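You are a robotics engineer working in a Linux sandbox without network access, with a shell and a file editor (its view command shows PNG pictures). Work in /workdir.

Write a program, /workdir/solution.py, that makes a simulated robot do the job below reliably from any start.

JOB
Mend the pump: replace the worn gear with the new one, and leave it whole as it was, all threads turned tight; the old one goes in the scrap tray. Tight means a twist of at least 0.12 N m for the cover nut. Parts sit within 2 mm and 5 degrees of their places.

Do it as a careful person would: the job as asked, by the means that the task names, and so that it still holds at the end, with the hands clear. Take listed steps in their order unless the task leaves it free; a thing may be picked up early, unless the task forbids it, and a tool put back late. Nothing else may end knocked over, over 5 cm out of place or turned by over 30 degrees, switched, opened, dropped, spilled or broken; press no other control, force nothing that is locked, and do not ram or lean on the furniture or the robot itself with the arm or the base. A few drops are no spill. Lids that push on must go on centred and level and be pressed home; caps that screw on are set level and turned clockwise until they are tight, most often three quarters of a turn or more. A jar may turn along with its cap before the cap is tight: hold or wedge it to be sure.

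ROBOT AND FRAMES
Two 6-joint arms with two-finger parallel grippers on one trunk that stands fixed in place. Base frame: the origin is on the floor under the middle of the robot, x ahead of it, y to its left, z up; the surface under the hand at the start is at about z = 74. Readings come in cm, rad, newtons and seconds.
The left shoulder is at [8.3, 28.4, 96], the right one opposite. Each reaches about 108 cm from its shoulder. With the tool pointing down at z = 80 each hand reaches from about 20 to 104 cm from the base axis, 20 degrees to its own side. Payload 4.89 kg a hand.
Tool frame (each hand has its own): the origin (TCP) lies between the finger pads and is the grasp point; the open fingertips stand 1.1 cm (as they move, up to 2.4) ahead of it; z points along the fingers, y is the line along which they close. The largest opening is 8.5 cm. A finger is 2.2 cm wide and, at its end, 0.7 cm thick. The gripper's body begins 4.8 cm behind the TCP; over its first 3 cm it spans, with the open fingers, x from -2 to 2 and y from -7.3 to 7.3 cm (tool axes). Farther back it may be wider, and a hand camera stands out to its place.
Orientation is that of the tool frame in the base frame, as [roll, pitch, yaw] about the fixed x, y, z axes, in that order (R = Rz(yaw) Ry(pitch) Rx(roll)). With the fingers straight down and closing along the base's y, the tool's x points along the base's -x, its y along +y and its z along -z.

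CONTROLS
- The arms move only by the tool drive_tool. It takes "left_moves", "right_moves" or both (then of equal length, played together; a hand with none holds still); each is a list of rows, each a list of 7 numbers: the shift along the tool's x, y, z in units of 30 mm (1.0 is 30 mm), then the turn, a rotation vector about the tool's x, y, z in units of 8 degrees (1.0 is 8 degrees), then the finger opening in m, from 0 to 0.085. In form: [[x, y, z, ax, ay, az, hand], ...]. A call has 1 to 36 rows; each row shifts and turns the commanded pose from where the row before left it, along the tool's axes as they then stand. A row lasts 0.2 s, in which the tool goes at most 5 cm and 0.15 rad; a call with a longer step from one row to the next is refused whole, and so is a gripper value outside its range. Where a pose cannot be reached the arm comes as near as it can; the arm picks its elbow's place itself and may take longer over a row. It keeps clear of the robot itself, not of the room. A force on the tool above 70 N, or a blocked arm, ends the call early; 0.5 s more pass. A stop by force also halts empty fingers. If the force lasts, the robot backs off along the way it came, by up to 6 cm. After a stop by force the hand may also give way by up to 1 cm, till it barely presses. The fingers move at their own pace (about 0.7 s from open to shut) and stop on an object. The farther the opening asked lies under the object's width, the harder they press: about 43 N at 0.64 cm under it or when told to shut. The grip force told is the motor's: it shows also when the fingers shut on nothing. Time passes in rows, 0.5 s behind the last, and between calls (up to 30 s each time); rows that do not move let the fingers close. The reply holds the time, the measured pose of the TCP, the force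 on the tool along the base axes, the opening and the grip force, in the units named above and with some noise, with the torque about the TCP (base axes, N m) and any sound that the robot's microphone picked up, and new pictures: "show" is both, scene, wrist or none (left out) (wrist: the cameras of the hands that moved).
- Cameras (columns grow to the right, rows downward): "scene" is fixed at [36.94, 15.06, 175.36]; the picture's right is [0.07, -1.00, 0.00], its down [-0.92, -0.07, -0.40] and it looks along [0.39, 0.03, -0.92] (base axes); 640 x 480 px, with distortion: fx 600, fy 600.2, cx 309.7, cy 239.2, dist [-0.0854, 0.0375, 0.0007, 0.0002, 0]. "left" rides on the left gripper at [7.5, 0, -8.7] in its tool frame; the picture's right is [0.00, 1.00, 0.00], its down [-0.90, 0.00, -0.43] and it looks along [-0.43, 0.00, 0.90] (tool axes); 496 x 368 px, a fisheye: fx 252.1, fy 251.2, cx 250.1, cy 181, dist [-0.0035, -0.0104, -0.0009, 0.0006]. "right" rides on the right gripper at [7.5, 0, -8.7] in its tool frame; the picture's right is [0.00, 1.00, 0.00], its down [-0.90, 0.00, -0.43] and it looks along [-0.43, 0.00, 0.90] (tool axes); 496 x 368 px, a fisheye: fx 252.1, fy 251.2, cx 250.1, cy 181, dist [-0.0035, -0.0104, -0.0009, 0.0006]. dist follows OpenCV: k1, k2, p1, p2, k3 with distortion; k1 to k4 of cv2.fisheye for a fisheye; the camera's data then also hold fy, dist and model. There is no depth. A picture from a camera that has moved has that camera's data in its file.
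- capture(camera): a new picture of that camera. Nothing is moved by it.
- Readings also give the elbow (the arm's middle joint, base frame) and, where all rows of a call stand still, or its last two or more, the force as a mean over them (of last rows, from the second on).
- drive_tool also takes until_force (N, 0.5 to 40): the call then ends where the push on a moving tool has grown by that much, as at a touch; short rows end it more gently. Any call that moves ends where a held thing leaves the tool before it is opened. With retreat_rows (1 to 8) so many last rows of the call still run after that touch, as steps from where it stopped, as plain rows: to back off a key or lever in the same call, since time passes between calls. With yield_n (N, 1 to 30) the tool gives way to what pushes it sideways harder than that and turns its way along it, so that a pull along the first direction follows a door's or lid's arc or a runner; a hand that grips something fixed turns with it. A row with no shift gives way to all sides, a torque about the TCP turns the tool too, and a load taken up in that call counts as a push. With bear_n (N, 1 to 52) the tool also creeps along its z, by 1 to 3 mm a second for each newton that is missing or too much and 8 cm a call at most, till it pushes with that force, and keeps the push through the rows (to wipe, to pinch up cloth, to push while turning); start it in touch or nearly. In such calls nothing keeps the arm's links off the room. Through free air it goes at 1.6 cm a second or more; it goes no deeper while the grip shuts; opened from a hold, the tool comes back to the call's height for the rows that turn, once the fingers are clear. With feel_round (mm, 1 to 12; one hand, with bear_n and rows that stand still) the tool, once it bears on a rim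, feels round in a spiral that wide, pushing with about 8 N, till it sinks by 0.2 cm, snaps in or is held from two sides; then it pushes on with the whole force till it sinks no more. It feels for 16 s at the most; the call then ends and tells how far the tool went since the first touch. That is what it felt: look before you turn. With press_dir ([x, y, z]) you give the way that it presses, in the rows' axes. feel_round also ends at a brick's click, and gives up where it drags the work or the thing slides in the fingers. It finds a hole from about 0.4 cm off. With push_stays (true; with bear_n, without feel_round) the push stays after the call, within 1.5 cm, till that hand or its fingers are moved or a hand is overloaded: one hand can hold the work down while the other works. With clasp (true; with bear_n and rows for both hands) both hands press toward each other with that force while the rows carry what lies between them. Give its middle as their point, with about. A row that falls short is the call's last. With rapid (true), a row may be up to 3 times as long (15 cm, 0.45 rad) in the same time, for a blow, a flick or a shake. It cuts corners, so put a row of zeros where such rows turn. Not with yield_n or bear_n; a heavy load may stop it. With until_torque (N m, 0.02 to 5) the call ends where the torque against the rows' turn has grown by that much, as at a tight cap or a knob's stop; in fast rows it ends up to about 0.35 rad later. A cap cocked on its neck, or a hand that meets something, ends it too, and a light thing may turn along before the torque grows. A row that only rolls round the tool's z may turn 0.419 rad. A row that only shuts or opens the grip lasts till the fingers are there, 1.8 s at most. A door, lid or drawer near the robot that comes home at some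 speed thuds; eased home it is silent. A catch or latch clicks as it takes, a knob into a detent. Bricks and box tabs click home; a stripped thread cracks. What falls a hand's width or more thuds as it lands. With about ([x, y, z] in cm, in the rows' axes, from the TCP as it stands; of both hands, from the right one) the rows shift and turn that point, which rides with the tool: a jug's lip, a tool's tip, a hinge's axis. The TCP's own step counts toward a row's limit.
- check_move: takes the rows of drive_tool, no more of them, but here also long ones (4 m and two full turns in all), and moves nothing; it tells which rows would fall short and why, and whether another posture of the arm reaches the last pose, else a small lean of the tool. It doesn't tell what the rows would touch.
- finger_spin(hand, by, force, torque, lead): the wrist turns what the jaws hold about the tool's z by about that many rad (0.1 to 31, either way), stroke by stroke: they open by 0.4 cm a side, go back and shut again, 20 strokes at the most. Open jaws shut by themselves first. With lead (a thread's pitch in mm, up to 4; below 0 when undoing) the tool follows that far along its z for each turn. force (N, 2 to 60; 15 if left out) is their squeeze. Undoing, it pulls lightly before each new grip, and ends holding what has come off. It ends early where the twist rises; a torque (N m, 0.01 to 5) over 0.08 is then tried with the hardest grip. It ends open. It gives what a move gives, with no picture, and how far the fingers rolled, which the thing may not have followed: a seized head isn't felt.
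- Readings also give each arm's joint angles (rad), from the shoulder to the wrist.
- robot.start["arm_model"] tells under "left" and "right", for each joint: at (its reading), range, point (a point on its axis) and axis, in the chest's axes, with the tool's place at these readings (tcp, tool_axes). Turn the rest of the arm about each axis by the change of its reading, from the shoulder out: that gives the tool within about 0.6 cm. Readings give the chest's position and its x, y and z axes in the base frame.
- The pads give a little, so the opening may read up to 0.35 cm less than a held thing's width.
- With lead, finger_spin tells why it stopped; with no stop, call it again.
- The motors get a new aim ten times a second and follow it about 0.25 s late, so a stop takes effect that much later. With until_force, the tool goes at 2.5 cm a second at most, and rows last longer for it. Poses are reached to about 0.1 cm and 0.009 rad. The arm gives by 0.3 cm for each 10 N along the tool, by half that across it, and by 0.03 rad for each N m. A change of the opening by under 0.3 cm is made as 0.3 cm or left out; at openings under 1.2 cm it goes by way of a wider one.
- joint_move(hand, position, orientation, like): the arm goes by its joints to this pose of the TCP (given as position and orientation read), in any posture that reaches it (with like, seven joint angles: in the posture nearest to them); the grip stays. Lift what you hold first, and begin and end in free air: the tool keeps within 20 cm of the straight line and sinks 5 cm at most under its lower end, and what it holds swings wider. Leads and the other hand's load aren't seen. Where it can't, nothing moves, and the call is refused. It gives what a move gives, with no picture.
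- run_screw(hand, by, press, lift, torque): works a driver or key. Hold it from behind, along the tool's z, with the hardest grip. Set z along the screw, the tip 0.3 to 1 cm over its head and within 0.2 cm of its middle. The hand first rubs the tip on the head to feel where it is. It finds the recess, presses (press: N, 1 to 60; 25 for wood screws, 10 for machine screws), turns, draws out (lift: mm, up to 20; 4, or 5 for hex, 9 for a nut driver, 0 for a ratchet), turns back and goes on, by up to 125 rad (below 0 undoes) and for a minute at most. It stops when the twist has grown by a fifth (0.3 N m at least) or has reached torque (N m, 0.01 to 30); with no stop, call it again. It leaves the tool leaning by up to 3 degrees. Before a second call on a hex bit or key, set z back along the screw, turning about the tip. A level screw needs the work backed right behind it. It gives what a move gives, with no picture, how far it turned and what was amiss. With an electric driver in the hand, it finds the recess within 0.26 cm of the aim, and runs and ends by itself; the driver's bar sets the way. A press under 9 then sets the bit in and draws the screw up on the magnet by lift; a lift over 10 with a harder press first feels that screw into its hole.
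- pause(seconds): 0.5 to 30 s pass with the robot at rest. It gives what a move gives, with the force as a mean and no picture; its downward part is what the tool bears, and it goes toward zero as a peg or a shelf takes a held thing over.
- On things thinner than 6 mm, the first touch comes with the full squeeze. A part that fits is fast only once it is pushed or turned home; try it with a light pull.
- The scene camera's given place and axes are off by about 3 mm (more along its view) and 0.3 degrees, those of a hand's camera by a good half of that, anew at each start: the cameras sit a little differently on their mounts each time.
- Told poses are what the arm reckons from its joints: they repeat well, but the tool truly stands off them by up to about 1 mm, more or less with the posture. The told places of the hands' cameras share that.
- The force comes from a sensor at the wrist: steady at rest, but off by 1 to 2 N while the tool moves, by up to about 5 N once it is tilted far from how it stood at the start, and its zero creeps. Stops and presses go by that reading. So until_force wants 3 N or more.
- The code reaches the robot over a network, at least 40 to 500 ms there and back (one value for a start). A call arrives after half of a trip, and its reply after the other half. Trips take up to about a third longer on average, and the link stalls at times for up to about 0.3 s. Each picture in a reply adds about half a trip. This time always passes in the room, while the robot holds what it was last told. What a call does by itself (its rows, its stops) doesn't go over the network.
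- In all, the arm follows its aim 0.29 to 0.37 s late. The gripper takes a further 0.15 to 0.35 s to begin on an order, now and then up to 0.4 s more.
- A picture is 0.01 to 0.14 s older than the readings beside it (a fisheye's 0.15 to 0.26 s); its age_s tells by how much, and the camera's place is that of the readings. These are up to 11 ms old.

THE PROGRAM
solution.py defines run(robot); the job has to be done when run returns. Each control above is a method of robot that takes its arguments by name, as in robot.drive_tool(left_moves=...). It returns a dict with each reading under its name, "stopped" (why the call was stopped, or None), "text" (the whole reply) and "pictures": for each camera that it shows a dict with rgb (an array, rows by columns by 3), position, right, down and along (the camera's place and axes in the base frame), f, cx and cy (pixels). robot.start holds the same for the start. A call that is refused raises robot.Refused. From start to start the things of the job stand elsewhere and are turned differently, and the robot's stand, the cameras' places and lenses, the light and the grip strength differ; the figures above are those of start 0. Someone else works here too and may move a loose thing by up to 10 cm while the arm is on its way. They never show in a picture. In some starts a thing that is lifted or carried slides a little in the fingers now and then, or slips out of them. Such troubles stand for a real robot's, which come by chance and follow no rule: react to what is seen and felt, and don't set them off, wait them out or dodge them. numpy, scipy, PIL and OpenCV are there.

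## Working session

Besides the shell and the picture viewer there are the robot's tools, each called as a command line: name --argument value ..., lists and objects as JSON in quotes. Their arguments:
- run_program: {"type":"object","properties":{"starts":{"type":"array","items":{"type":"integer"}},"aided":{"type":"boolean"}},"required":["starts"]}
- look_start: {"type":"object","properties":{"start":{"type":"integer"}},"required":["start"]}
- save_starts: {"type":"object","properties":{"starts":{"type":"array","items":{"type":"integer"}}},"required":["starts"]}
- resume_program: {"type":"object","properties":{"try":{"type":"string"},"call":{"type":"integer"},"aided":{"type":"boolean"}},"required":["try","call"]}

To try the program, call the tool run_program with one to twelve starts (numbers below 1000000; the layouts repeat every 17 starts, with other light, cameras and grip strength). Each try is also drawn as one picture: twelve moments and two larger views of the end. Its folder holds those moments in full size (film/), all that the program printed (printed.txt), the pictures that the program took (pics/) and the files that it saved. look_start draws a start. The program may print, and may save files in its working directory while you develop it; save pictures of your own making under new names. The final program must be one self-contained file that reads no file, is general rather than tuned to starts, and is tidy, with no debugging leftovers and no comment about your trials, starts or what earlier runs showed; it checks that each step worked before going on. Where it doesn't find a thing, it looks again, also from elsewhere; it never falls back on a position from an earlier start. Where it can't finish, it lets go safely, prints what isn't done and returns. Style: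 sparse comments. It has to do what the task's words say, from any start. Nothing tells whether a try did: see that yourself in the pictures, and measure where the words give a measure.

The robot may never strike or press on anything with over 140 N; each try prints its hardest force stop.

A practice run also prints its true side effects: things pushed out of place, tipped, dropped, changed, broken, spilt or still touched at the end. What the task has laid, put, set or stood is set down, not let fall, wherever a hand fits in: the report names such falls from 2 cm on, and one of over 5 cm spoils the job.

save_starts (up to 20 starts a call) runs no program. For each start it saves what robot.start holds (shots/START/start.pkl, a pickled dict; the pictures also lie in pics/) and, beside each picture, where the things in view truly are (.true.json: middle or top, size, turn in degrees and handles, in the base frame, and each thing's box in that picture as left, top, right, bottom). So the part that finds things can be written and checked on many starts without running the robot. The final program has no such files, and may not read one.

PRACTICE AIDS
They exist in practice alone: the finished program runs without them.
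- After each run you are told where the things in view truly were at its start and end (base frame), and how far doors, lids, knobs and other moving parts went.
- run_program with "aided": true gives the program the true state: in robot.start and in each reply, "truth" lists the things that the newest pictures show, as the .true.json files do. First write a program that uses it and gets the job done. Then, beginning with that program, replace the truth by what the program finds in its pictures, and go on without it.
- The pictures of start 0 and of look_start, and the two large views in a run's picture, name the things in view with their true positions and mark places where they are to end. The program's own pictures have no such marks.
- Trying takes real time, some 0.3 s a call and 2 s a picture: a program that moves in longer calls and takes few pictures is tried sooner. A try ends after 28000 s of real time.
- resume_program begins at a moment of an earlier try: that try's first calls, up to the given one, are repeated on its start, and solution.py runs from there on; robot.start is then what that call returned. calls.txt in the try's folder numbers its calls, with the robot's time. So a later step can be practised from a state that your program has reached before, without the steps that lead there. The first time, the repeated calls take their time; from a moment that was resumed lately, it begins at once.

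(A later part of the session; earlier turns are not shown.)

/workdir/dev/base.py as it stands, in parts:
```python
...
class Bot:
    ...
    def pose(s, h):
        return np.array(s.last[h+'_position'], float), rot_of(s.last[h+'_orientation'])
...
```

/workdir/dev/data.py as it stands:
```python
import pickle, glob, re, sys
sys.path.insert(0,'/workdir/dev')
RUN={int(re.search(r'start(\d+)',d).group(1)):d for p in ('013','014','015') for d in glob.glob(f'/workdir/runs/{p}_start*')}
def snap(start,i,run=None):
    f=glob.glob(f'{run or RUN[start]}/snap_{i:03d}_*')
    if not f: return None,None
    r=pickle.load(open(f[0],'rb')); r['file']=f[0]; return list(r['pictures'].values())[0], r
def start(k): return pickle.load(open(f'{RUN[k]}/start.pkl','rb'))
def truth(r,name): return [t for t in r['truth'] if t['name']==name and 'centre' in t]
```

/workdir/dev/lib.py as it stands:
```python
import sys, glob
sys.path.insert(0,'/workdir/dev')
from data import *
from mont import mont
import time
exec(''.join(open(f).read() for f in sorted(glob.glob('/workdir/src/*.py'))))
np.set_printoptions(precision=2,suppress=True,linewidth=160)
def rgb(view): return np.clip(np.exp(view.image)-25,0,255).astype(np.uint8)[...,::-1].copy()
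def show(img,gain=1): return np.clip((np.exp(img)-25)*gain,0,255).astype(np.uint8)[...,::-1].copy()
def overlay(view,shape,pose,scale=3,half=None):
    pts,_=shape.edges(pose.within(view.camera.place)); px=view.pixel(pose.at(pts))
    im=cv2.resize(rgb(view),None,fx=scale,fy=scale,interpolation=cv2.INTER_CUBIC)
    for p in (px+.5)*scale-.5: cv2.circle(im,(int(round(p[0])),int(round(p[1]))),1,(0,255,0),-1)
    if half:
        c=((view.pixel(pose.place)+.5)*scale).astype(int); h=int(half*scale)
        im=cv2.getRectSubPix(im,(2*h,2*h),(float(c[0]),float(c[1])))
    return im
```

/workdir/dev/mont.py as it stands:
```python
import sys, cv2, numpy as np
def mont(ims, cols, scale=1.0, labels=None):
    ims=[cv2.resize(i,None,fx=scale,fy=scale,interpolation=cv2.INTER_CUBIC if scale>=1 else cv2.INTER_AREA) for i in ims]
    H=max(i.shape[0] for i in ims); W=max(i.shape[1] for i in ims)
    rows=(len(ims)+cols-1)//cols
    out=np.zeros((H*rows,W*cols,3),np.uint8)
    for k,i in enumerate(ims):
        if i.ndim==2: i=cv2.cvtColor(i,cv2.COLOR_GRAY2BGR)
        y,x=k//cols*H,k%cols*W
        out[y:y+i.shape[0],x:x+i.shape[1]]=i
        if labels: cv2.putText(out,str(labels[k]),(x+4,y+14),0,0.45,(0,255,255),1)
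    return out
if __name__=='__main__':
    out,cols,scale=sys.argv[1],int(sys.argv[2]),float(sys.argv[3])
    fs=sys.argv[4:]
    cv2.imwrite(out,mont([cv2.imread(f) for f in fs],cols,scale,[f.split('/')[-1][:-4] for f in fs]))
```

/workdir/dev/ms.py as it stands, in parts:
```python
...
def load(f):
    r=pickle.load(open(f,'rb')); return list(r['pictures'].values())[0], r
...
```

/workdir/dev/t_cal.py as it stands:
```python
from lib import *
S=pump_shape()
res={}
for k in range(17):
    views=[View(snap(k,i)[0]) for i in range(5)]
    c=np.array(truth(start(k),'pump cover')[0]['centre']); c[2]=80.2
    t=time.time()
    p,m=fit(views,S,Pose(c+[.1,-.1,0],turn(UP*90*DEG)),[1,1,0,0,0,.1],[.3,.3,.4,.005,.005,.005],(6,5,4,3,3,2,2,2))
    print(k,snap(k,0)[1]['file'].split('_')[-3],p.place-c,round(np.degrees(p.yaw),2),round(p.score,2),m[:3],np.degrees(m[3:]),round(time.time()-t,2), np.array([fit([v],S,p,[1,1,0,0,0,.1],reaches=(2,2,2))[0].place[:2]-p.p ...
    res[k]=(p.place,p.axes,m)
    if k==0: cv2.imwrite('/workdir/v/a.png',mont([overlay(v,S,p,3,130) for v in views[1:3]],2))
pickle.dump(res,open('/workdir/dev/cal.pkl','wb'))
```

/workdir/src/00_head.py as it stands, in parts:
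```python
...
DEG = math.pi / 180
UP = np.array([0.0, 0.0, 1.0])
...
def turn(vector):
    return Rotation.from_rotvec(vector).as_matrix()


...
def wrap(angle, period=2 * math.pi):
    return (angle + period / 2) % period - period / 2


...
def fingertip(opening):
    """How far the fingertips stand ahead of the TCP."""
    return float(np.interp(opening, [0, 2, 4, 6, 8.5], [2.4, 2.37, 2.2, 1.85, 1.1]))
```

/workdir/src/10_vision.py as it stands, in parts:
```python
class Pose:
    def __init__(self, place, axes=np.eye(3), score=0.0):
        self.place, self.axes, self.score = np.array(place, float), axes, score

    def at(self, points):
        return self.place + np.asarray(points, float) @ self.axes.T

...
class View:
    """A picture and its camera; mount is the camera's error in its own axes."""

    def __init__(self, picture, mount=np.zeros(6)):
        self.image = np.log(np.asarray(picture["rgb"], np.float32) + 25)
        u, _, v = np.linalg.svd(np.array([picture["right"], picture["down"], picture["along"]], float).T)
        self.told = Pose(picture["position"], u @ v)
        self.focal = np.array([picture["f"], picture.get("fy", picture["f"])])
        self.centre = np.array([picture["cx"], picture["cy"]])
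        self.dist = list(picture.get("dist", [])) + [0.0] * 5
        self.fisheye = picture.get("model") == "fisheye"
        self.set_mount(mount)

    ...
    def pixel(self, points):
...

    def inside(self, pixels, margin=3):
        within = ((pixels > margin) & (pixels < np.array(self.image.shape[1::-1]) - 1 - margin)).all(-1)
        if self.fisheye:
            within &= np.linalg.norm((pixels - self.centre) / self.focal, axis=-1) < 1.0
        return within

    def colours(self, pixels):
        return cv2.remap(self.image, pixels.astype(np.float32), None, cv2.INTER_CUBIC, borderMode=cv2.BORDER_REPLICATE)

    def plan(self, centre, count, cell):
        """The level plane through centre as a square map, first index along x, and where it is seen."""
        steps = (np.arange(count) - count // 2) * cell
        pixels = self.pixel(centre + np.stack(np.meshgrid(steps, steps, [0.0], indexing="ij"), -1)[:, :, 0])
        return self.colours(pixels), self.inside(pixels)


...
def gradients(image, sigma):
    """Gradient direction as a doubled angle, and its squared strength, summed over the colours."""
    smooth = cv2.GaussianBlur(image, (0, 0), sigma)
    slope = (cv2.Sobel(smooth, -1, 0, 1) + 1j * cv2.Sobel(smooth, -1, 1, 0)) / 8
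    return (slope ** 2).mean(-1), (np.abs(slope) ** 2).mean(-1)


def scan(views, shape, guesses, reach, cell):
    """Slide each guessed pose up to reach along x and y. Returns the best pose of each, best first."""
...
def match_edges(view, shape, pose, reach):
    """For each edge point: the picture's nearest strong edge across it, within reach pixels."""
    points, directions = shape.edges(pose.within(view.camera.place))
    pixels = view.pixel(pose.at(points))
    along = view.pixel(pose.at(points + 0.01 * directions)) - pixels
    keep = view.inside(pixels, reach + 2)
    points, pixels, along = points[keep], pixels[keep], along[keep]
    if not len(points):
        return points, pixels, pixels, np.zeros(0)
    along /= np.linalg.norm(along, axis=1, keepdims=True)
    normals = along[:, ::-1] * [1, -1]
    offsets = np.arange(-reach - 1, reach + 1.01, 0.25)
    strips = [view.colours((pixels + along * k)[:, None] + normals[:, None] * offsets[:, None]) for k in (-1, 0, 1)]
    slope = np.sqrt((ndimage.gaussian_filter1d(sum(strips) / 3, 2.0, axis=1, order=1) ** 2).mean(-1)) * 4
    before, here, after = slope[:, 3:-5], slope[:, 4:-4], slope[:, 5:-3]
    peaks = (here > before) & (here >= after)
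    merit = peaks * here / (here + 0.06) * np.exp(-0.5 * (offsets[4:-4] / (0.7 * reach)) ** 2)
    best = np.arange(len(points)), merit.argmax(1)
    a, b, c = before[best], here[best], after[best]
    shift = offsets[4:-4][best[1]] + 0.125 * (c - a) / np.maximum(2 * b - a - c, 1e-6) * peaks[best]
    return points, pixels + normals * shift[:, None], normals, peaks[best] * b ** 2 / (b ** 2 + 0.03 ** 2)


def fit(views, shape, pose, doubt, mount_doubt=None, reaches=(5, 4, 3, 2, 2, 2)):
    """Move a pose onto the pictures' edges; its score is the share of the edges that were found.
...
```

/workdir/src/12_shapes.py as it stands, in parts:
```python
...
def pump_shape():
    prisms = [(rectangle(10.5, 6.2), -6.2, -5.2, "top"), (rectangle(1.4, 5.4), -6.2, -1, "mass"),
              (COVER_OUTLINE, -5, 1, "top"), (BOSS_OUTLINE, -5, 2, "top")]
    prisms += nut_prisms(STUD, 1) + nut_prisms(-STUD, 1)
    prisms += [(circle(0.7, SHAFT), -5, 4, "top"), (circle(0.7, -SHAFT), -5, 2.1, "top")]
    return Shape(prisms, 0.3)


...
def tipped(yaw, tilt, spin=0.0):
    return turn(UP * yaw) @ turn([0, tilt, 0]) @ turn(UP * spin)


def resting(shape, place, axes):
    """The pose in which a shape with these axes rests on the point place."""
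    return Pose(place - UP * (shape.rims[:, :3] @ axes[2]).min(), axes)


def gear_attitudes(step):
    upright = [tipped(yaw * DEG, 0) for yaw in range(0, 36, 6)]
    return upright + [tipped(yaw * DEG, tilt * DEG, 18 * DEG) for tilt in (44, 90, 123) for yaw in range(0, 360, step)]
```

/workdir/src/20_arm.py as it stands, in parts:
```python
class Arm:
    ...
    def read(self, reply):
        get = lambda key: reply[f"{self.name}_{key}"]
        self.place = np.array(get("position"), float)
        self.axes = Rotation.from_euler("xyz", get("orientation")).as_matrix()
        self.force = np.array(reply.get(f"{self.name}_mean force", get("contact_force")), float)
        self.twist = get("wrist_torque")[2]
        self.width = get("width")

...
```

View /workdir/v/a.png

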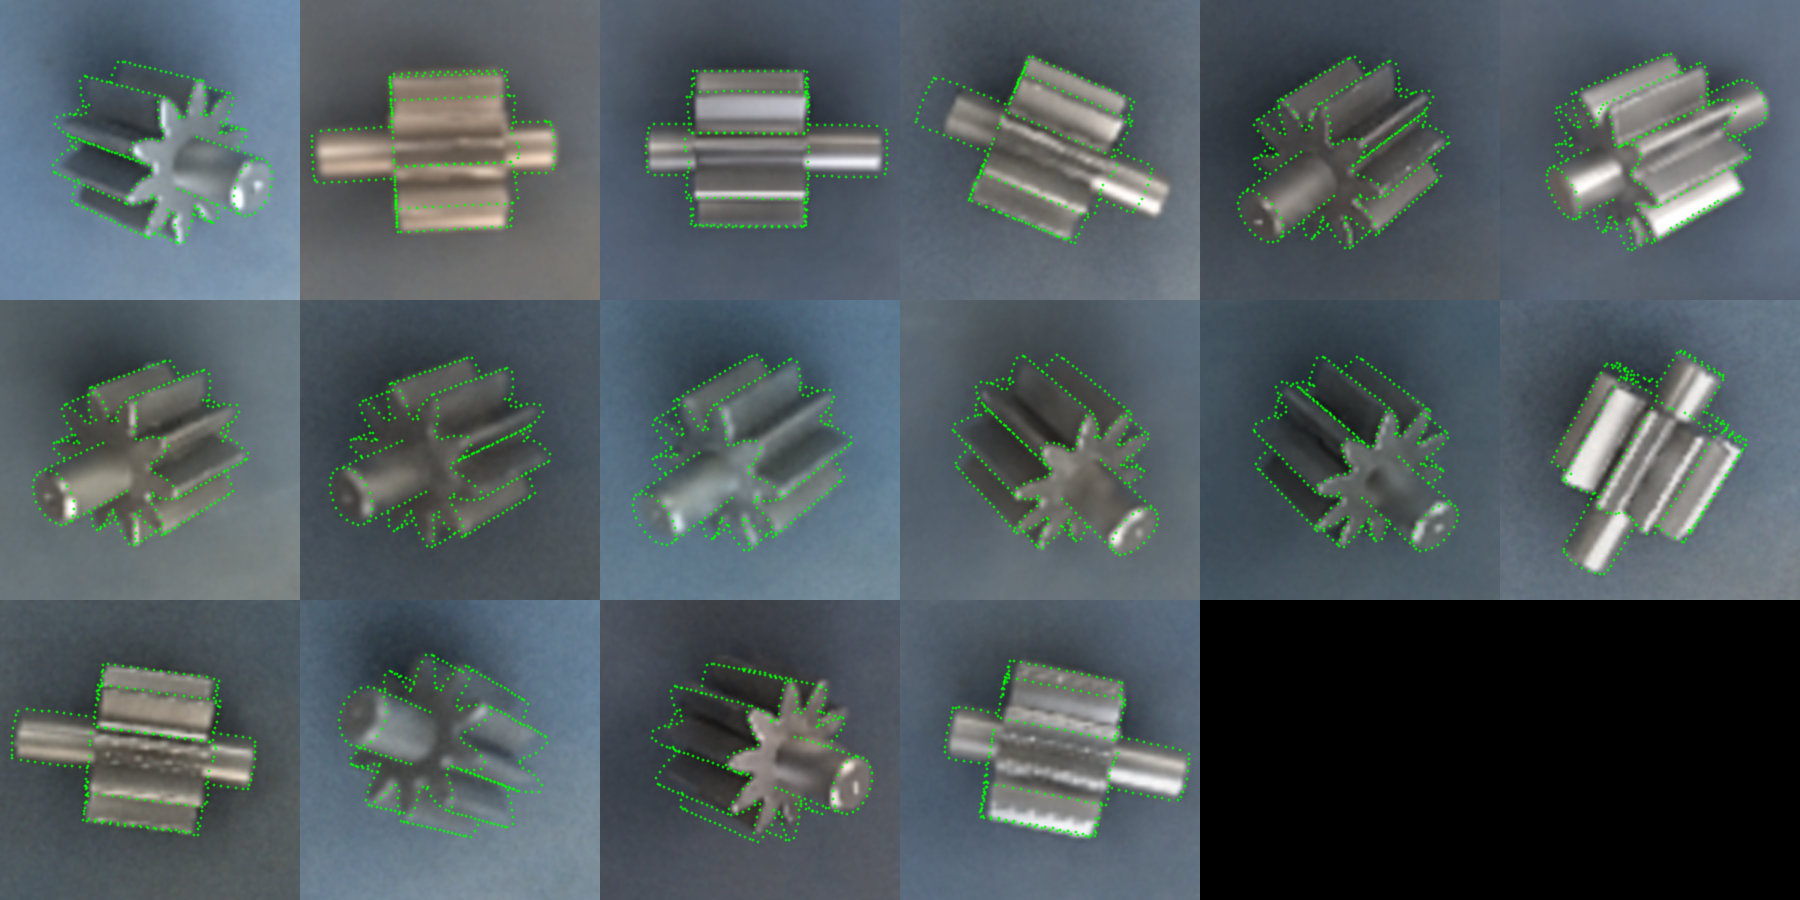

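```bash
cd /workdir/dev && cat > t_wide.py <<'E'
from lib import *
S=pump_shape()
def scene(k):
    f=glob.glob(f'{RUN[k]}/snap_*scene_clear.pkl')[0]; r=pickle.load(open(f,'rb')); return r['pictures']['scene'],r
def sweep(views,shape,attitudes,z,tile,cell,x=(35,105),y=(-60,60)):
    out=[]
    for cx in np.arange(x[0]+tile/2,x[1]+tile/2-1,tile):
        for cy in np.arange(y[0]+tile/2,y[1]+tile/2-1,tile):
            c=np.array([cx,cy,z])
            out+=scan(views,shape,[resting(shape,c,a) if shape is GEAR else Pose(c,a) for a in attitudes],tile/2+.5,cell)[:1]
    return sorted(out,key=lambda p:-p.score)
if __name__=='__main__':
  ims=[]
  for k in range(17):
    pic,r=scene(k); v=View(pic); ims.append(pic['rgb'][...,::-1])
    c=np.array(truth(start(k),'pump cover')[0]['centre']); c[2]=80.2
    t=time.time(); ps=sweep([v],S,[tipped(a*DEG,0) for a in range(0,180,5)],80.2,24,.3); t1=time.time()-t
    g=truth(r,'new gear'); t=time.time()
    gs=sweep([v],GEAR,gear_attitudes(20),74,18,.16); t2=time.time()-t
    rank=[i for i,p in enumerate(gs) if g and np.linalg.norm(p.place-g[0]['centre'])<2][:1]
    print(k,ps[0].place-c,round(ps[0].yaw/DEG),np.array([p.score for p in ps[:3]]),round(t1,1),'| gear',g and g[0]['tilt'],rank,np.array([p.score for p in gs[:5]]),round(t2,1),flush=True)
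  cv2.imwrite('/workdir/v/a.png',mont([ims[k] for k in (0,2,4,5,7,9,12,14,16)],3,.9,(0,2,4,5,7,9,12,14,16)))
E
python3 t_wide.py
```

```text
0 [-0.1 -0.1  0. ] 90 [0.59 0.3  0.29] 1.2 | gear 45 [10] [0.35 0.32 0.32 0.3  0.29] 2.9
1 [  7.6 -41.7   0. ] 105 [0.19 0.19 0.19] 1.4 | gear 90 [] [0.23 0.22 0.21 0.21 0.2 ] 3.7
2 [0.5 0.  0. ] 90 [0.63 0.32 0.31] 1.7 | gear 90 [0] [0.37 0.36 0.33 0.3  0.29] 3.7
3 [-0.4  0.1  0. ] 90 [0.56 0.41 0.33] 1.1 | gear 90 [0] [0.41 0.4  0.34 0.33 0.31] 3.4
4 [-0.4 -0.2  0. ] 90 [0.62 0.38 0.34] 1.4 | gear 44 [20] [0.29 0.29 0.28 0.28 0.26] 3.3
5 [-0.1  0.4  0. ] 90 [0.63 0.52 0.32] 1.3 | gear 123 [0] [0.36 0.34 0.34 0.33 0.32] 4.4
6 [-0.3 -0.6  0. ] 90 [0.65 0.32 0.31] 1.3 | gear 44 [3] [0.3  0.3  0.3  0.29 0.28] 3.7
7 [0.6 0.2 0. ] 90 [0.65 0.35 0.31] 1.4 | gear 44 [4] [0.35 0.32 0.32 0.31 0.29] 3.2
8 [ 0.  -0.1  0. ] 90 [0.61 0.41 0.35] 1.3 | gear 45 [] [0.41 0.35 0.35 0.35 0.33] 3.2
9 [0.2 0.4 0. ] 90 [0.45 0.39 0.37] 1.6 | gear 44 [11] [0.46 0.44 0.44 0.38 0.36] 3.3
10 [-0.4  0.2  0. ] 90 [0.64 0.34 0.32] 1.3 | gear 44 [7] [0.43 0.36 0.32 0.31 0.31] 3.3
11 [ 0.7 -0.6  0. ] 90 [0.72 0.31 0.31] 1.7 | gear 90 [0] [0.36 0.35 0.35 0.29 0.29] 3.9
12 [0.  0.1 0. ] 90 [0.65 0.44 0.37] 1.2 | gear 90 [0] [0.5  0.39 0.38 0.34 0.33] 2.5
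13 [-0.1 -0.2  0. ] 90 [0.68 0.34 0.32] 1.2 | gear 44 [] [0.31 0.31 0.29 0.28 0.28] 3.4
14 [ 0.  -0.4  0. ] 90 [0.62 0.31 0.31] 2.0 | gear 43 [19] [0.35 0.34 0.3  0.27 0.27] 3.7
15 [0.4 0.  0. ] 90 [0.58 0.42 0.32] 1.3 | gear 90 [0] [0.51 0.45 0.37 0.36 0.36] 3.7
16 [0.1 0.3 0. ] 90 [0.58 0.46 0.36] 1.7 | gear 123 [] [0.32 0.31 0.31 0.3  0.29] 2.9
```

View /workdir/v/a.png

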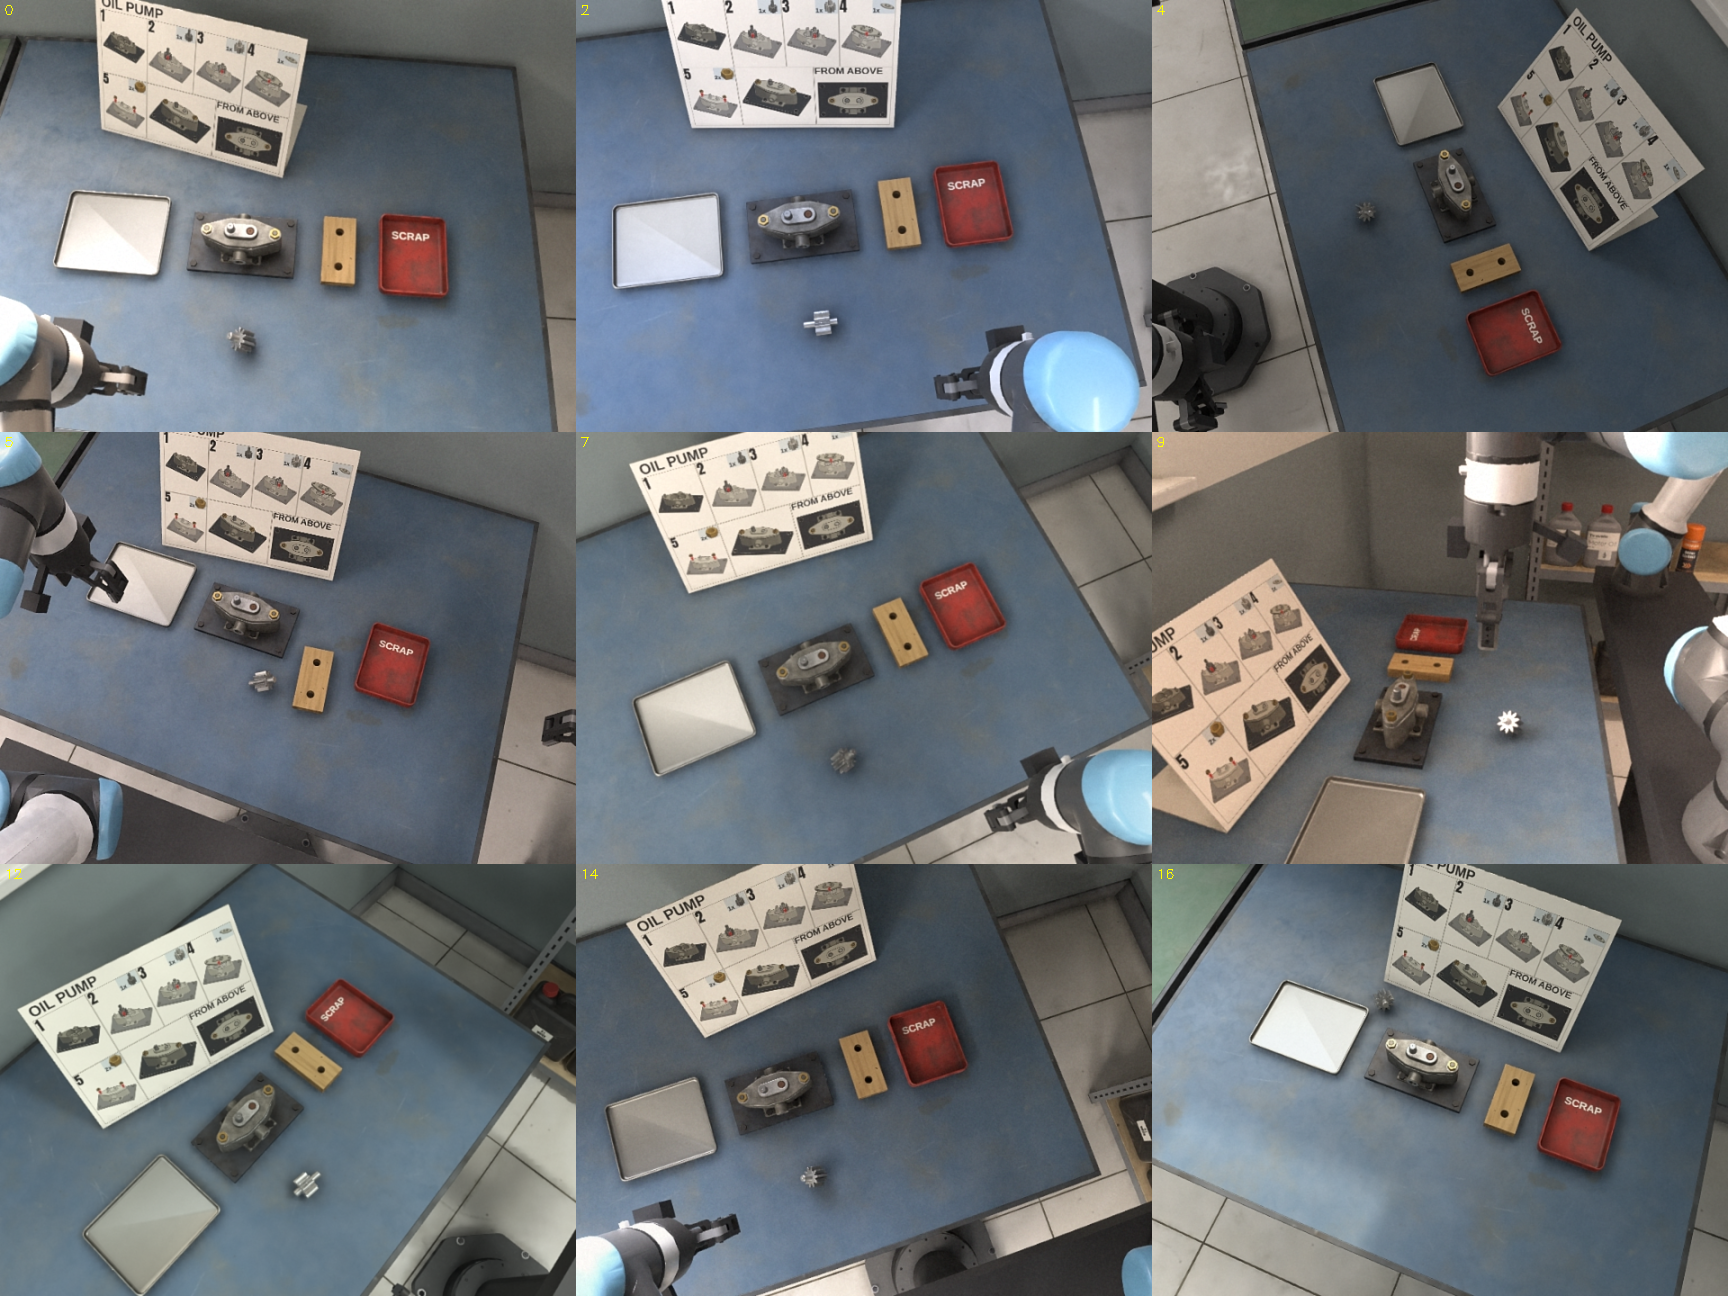

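```bash
cd /workdir/dev && cat > t_wide2.py <<'E'
from t_wide import *
def clumps(views,centre,half,radius,cell,n=12):
    count=2*int(half/cell)+1
    def disc(r):
        k=int(r/cell)+1; g=np.hypot(*np.mgrid[-k:k+1,-k:k+1])*cell
        return (g<r).astype(np.float32)
    inner=disc(radius); outer=disc(2.2*radius); m=disc(1.6*radius); p=(len(outer)-len(m))//2; outer-=np.pad(m,p)
    blur=lambda im,k: cv2.filter2D(im.astype(np.float32),-1,k/k.sum())
    tot=0;cnt=0
    for v in views:
        im,seen=v.plan(centre,count,cell); d,s=gradients(im,.8); den=s+3*np.median(s[seen])+.02**2
        F=d/den;E=s/den
        sc=blur(E,inner)-np.hypot(blur(F.real,inner),blur(F.imag,inner))-.7*blur(E,outer)
        ok=blur(seen,inner)>.99
        tot=tot+sc*ok; cnt=cnt+ok
    sc=tot/(cnt+.5)
    pk=(sc==ndimage.maximum_filter(sc,int(3*radius/cell)))&(cnt>0)
    ij=np.argwhere(pk); ij=ij[np.argsort(-sc[pk])][:n]
    return [(centre+np.r_[(x-count//2)*cell,0],sc[tuple(x)]) for x in ij],sc
if __name__=='__main__':
  ims=[]
  for k in range(17):
    c=np.array(truth(start(k),'pump cover')[0]['centre']); c[2]=76.7
    g=truth(snap(k,6)[1],'new gear') or truth(start(k),'new gear')
    vs=[View(snap(k,i)[0]) for i in (0,4)]+[View(start(k)['pictures']['scene'])]
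    t=time.time(); cs,sc=clumps(vs,c,32,2.1,.16)
    rank=[i for i,(p,s) in enumerate(cs) if np.linalg.norm((p-g[0]['centre'])[:2])<2.5][:1]
    ss=[scan(vs,GEAR,[resting(GEAR,p*[1,1,0]+UP*74,a) for a in gear_attitudes(20)],1.5,.14)[0].score for p,s in cs[:8]]
    print(k,g[0]['tilt'],rank,np.array([s for p,s in cs[:8]]),np.array(ss),round(time.time()-t,1),flush=True)
    pic,r=scene(k); g=truth(r,'new gear'); cs,_=clumps([View(pic)],c,32,2.1,.16)
    print('      scene',g[0]['tilt'] if g else None,[i for i,(p,s) in enumerate(cs) if g and np.linalg.norm((p-g[0]['centre'])[:2])<2.5][:1],np.array([s for p,s in cs[:4]]))
    if k in (1,6,16): ims+=[show(v.plan(c,401,.16)[0])[::-1,::-1] for v in vs]+[np.clip(sc*500+100,0,255).astype(np.uint8)[::-1,::-1]]
  cv2.imwrite('/workdir/v/a.png',mont(ims,4))
E
python3 t_wide2.py
```

```text
0 0 [0] [0.51 0.25 0.24 0.23 0.23 0.23 0.21 0.2 ] [0.3  0.14 0.1  0.1  0.13 0.14 0.16 0.13] 3.0
      scene 45 [0] [0.38 0.37 0.3  0.28]
1 0 [0] [0.41 0.21 0.2  0.2  0.2  0.17 0.17 0.17] [0.23 0.08 0.21 0.16 0.1  0.17 0.12 0.12] 3.2
      scene 90 [] [0.05 0.04 0.03 0.03]
2 0 [0] [0.52 0.26 0.23 0.23 0.23 0.23 0.22 0.21] [0.26 0.16 0.13 0.16 0.08 0.2  0.09 0.13] 2.4
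      scene 90 [0] [0.32 0.29 0.25 0.25]
3 0 [0] [0.58 0.3  0.28 0.25 0.25 0.22 0.2  0.19] [0.24 0.14 0.09 0.11 0.18 0.09 0.14 0.1 ] 2.8
      scene 90 [5] [0.4  0.33 0.28 0.25]
4 0 [0] [0.59 0.3  0.27 0.27 0.23 0.2  0.2  0.18] [0.26 0.12 0.1  0.21 0.2  0.12 0.1  0.09] 2.5
      scene 44 [0] [0.38 0.31 0.28 0.28]
5 123 [2] [0.29 0.25 0.24 0.23 0.22 0.22 0.21 0.21] [0.14 0.08 0.23 0.08 0.11 0.14 0.14 0.12] 2.6
      scene 123 [9] [0.39 0.32 0.29 0.28]
6 0 [0] [0.44 0.29 0.26 0.24 0.2  0.19 0.18 0.18] [0.15 0.16 0.11 0.09 0.12 0.15 0.12 0.18] 2.5
      scene 44 [1] [0.38 0.34 0.28 0.27]
7 0 [0] [0.56 0.28 0.21 0.21 0.2  0.2  0.2  0.19] [0.12 0.14 0.11 0.15 0.16 0.09 0.11 0.11] 2.8
      scene 44 [1] [0.25 0.25 0.25 0.24]
8 0 [0] [0.43 0.24 0.23 0.21 0.19 0.18 0.18 0.17] [0.27 0.09 0.13 0.1  0.07 0.12 0.09 0.1 ] 2.8
      scene 45 [6] [0.33 0.3  0.28 0.28]
9 0 [5] [0.24 0.23 0.21 0.21 0.2  0.19 0.18 0.18] [0.19 0.11 0.15 0.1  0.1  0.12 0.11 0.16] 2.8
      scene 44 [1] [0.33 0.31 0.3  0.3 ]
10 0 [0] [0.55 0.29 0.25 0.25 0.23 0.21 0.21 0.2 ] [0.18 0.13 0.11 0.18 0.09 0.12 0.17 0.14] 2.8
      scene 44 [0] [0.42 0.4  0.35 0.28]
11 0 [0] [0.38 0.26 0.25 0.23 0.21 0.21 0.21 0.19] [0.11 0.1  0.15 0.1  0.09 0.12 0.2  0.09] 1.4
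      scene 90 [1] [0.36 0.3  0.24 0.24]
12 0 [0] [0.6  0.25 0.25 0.24 0.24 0.23 0.21 0.2 ] [0.32 0.09 0.08 0.12 0.1  0.1  0.08 0.11] 2.2
      scene 90 [] [0.39 0.39 0.27 0.26]
13 0 [0] [0.41 0.24 0.24 0.24 0.22 0.21 0.2  0.2 ] [0.21 0.14 0.08 0.17 0.12 0.11 0.08 0.11] 1.5
      scene 44 [0] [0.3  0.28 0.27 0.23]
14 0 [0] [0.51 0.3  0.24 0.24 0.23 0.23 0.21 0.2 ] [0.22 0.13 0.13 0.18 0.11 0.14 0.16 0.11] 1.7
      scene 43 [0] [0.4  0.39 0.38 0.28]
15 0 [0] [0.46 0.26 0.26 0.25 0.25 0.24 0.21 0.2 ] [0.23 0.11 0.15 0.11 0.2  0.1  0.14 0.11] 1.5
      scene 90 [2] [0.3  0.3  0.29 0.26]
16 123 [] [0.32 0.27 0.25 0.25 0.23 0.22 0.2  0.19] [0.11 0.22 0.12 0.13 0.08 0.14 0.12 0.13] 1.6
      scene 123 [] [0.39 0.35 0.32 0.3 ]
```

View /workdir/v/a.png

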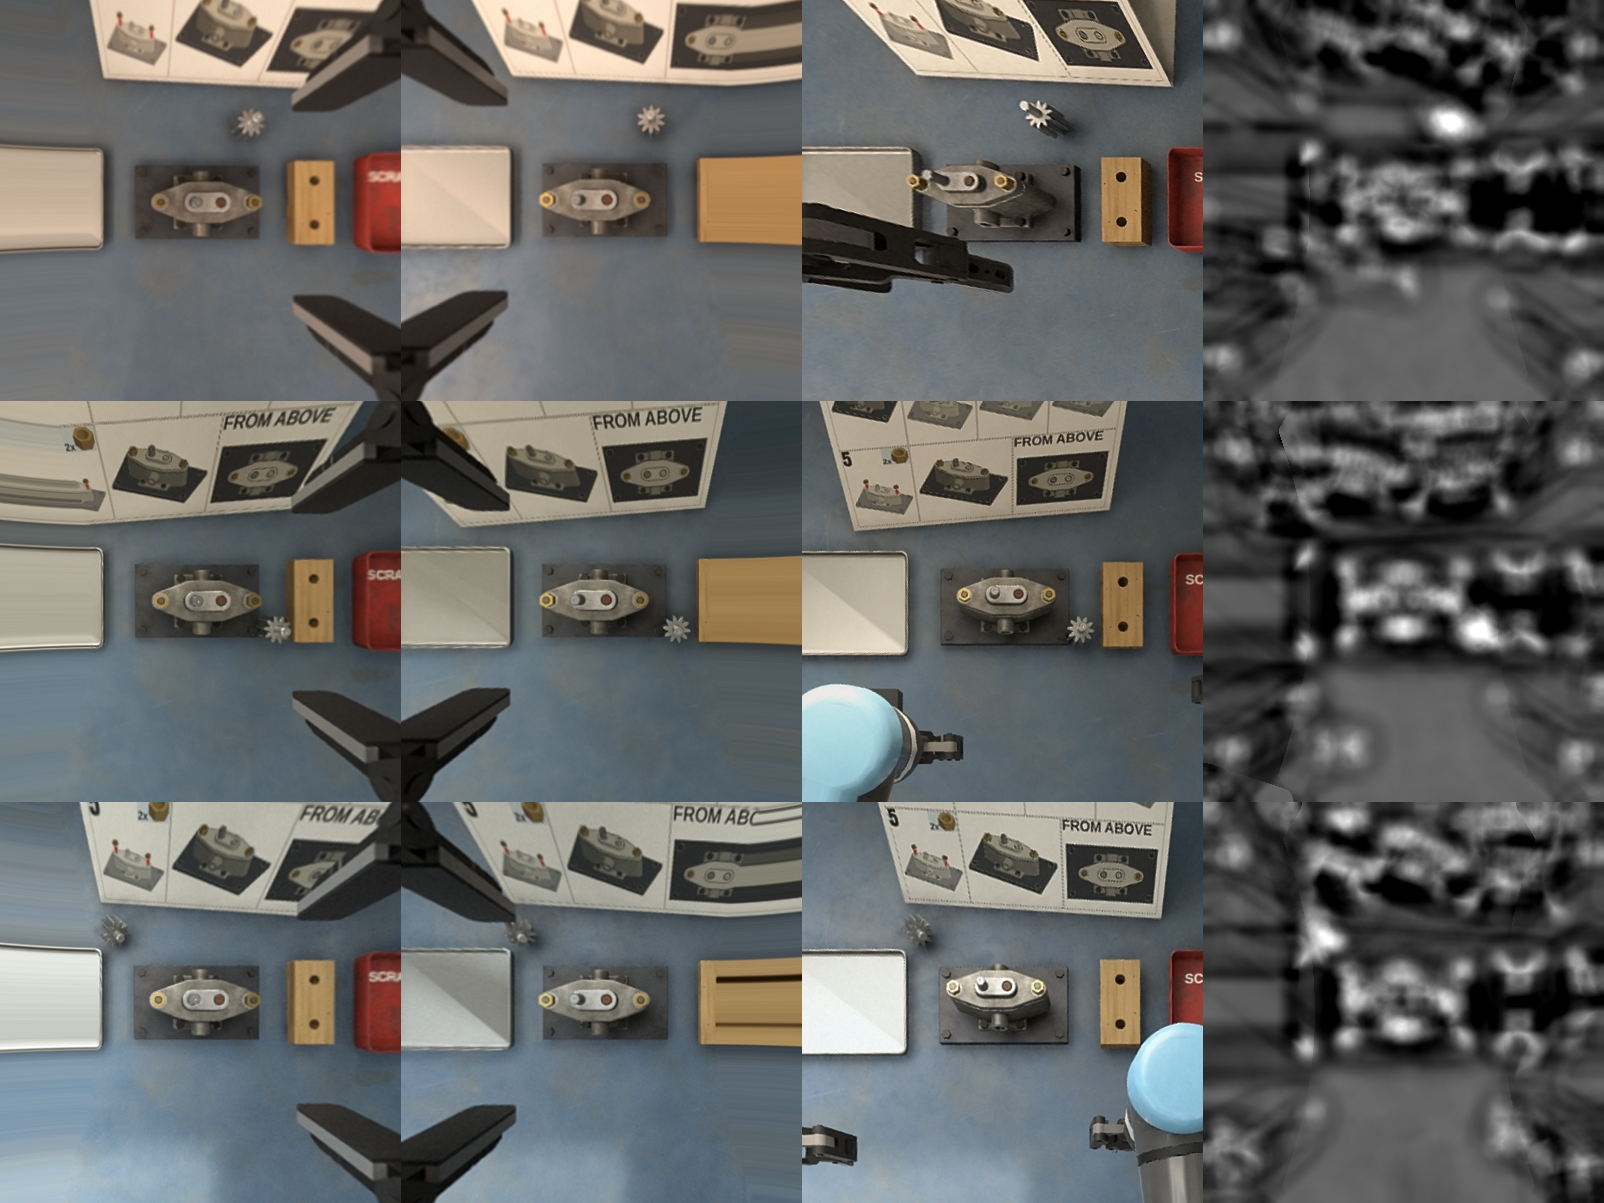

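```bash
cd /workdir && python3 - <<'E'
s=open('src/10_vision.py').read()
s=s.replace('''    def __init__(self, picture, mount=np.zeros(6)):
        self.image''','''    def __init__(self, picture, mount=np.zeros(6), tool=None, width=None):
        self.tool, self.width = tool, width
        self.image''')
s=s.replace('''    def inside(self, pixels, margin=3):
        within = ((pixels > margin) & (pixels < np.array(self.image.shape[1::-1]) - 1 - margin)).all(-1)
        if self.fisheye:
            within &= np.linalg.norm((pixels - self.centre) / self.focal, axis=-1) < 1.0
        return within
''','''    def shows(self, points, margin=4):
        """Which points lie in the picture and are not behind the camera's own gripper."""
        pixels = self.pixel(points)
        shown = ((pixels > margin) & (pixels < np.array(self.image.shape[1::-1]) - 1 - margin)).all(-1)
        shown &= np.linalg.norm((pixels - self.centre) / self.focal, axis=-1) < 1.0
        if self.tool:
            eye = self.tool.within(self.camera.place)
            rays = self.tool.within(points) - eye
            for face in (1.3, 0.0, -1.3):
                share = (face - eye[0]) / np.minimum(rays[..., 0], -1e-6)
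                gap = np.abs(eye[1] + share * rays[..., 1]) - self.width / 2
                back = fingertip(self.width) + 0.2 - eye[2] - share * rays[..., 2]
                shown &= (share > 1) | (back < 0) | (gap > 1.1 + 0.6 * back) | ((gap < -0.1) & (back < 5))
        return shown
''')
s=s.replace('''        pixels = self.pixel(centre + np.stack(np.meshgrid(steps, steps, [0.0], indexing="ij"), -1)[:, :, 0])
        return self.colours(pixels), self.inside(pixels)''','''        points = centre + np.stack(np.meshgrid(steps, steps, [0.0], indexing="ij"), -1)[:, :, 0]
        return self.colours(self.pixel(points)), self.shows(points)''')
s=s.replace("keep = view.inside(pixels, reach + 2)","keep = view.shows(pose.at(points), reach + 2)")
open('src/10_vision.py','w').write(s)
E
cat >> dev/lib.py <<'E'
def V(k,i,m=np.zeros(6),run=None):
    p,r=snap(k,i,run); t=r.get('tool')
    return View(p,m,Pose(t[0],t[1]) if t else None,t[2] if t else None)
E
cd dev && python3 t_cal.py >/dev/null && cat > t_hand.py <<'E'
from lib import *
cal=pickle.load(open('cal.pkl','rb'))
ims=[]
for k in range(17):
    if k in(5,16): continue
    m=cal[k][2]
    views=[V(k,i,m) for i in (5,6)]
    g=truth(snap(k,5)[1],'new gear')[0]; c=np.array(g['centre']); c[2]=76.7
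    r=scan(views,GEAR,[Pose(c,turn(UP*a*DEG)) for a in range(0,36,6)],2,0.08)
    p,_=fit(views,GEAR,r[0],[1,1,0,0,0,.3],reaches=(3,2,2,2))
    vg=V(k,9,m); held=Pose(vg.tool.within(p.place),vg.tool.axes.T@p.axes); held.place[1]=0
    out=[]
    for i in (7,9,10):
        v=V(k,i,m); e=Pose(v.tool.at(held.place),v.tool.axes@held.axes) if i>7 else p
        q,_=fit([v],GEAR,e,[1,1,0,0,0,.3],reaches=(3,2,2,2))
        q2,_=fit([v],GEAR,e,[1,1,1,0,0,.3],reaches=(3,2,2,2))
        out.append(f'{(q.place-e.place)[:2]*10} {wrap(q.yaw-e.yaw)/DEG:4.1f} {(q2.place-e.place)*10} s{scan([v],GEAR,[q],.1,.07)[0].score:.2f}')
    print(k,' | '.join(out))
    ims.append(overlay(v,GEAR,q,2.5,60))
    if k==0:
        for i in (5,7,10):
            v=V(k,i,m); im,seen=v.plan(v.tool.place*[1,1,0]+UP*74,301,.15); im=show(im); im[~seen,2]=160; ims.append(im)
cv2.imwrite('/workdir/v/a.png',mont(ims,6))
E
python3 t_hand.py
```

```text
0 [-0.38  0.06] -0.0 [ 0.88 -0.01 -2.74] s0.60 | [ 0.56 -0.43] -0.6 [ 2.44 -0.01 -4.23] s0.23 | [ 1.11 -0.31] -0.7 [ 2.28 -0.25 -3.78] s0.19
1 [-0.49  0.01] -0.0 [ 0.23 -0.01 -1.64] s0.54 | [-0.17  0.27] -0.4 [ 0.66  0.22 -1.72] s0.23 | [0.   0.15]  0.2 [ 1.7  -0.06 -2.88] s0.19
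2 [-0.66 -0.03]  0.0 [ 1.05 -0.06 -3.43] s0.56 | [-0.07  0.46]  2.5 [ 2.36 -0.2  -4.51] s0.15 | [ 1.49 -0.36] -0.2 [ 2.37 -0.54 -4.61] s0.18
3 [ 0.17 -0.09] -0.1 [ 1.69 -0.1  -3.23] s0.61 | [1.27 0.17] -0.4 [ 1.8   0.12 -3.32] s0.17 | [1.42 0.27]  0.5 [ 2.04  0.22 -4.75] s0.15
4 [-0.22  0.05]  0.0 [ 1.48  0.06 -3.56] s0.54 | [0.98 0.36]  0.6 [ 1.47 -0.22 -3.57] s0.16 | [-0.02 -0.39] -0.5 [ 1.65 -0.5  -3.67] s0.14
6 [-0.32 -0.19]  0.2 [ 1.22 -0.3  -3.25] s0.58 | [0.74 0.67] -0.1 [ 1.13  0.54 -0.73] s0.17 | [1.26 0.11] -0.0 [ 2.13 -0.02 -2.18] s0.16
7 [0.09 0.16]  0.1 [ 0.5   0.18 -0.96] s0.51 | [0.9  0.27]  0.0 [ 0.79 -0.07 -2.44] s0.16 | [ 1.06 -0.53] -4.3 [ 3.18  0.37 -4.4 ] s0.16
8 [ 0.23 -0.13] -0.1 [ 1.58 -0.22 -2.67] s0.54 | [ 0.97 -0.01] -1.0 [ 0.72  0.05 -1.94] s0.18 | [-0.02 -0.49] -2.3 [ 3.24  0.27 -4.53] s0.19
9 [-0.21 -0.47] -0.2 [ 1.33 -0.48 -3.2 ] s0.54 | [0.14 0.22] -1.8 [ 1.55  0.57 -2.32] s0.22 | [0.78 0.31]  0.2 [ 2.62  0.16 -3.34] s0.20
10 [-0.37 -0.38] -0.1 [ 1.3  -0.56 -3.7 ] s0.58 | [ 1.46 -0.07] -1.5 [ 1.9  -0.12 -2.91] s0.19 | [1.44 0.15] -1.0 [ 1.72  0.25 -2.76] s0.18
11 [-0.34 -0.05] -0.1 [ 0.21 -0.04 -1.21] s0.59 | [-0.31 -0.2 ]  0.3 [ 0.6  -0.33 -1.94] s0.15 | [ 0.26 -0.56]  0.2 [ 1.4  -0.77 -2.95] s0.16
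12 [-0.4   0.09]  0.0 [ 0.88  0.17 -2.76] s0.53 | [ 0.21 -0.01]  0.2 [ 1.38 -0.21 -2.99] s0.17 | [0.86 0.49]  0.4 [ 2.47  0.24 -3.8 ] s0.17
13 [-0.27  0.09]  0.2 [ 0.27  0.05 -0.89] s0.57 | [0.63 0.65]  0.7 [ 2.06  0.51 -2.85] s0.18 | [-0.41  0.18]  1.3 [-0.05  0.29 -0.74] s0.13
14 [-0.18  0.25] -0.0 [ 0.67  0.15 -1.93] s0.55 | [0.46 0.45]  0.9 [ 0.93  0.42 -2.42] s0.18 | [ 0.53 -0.06]  0.8 [ 1.17 -0.23 -2.86] s0.15
15 [ 0.59 -0.03] -0.1 [ 0.85 -0.03 -0.6 ] s0.59 | [0.31 0.32]  0.3 [ 1.31  0.11 -1.64] s0.21 | [ 0.72 -0.17] -1.2 [ 2.5   0.16 -3.43] s0.18
```

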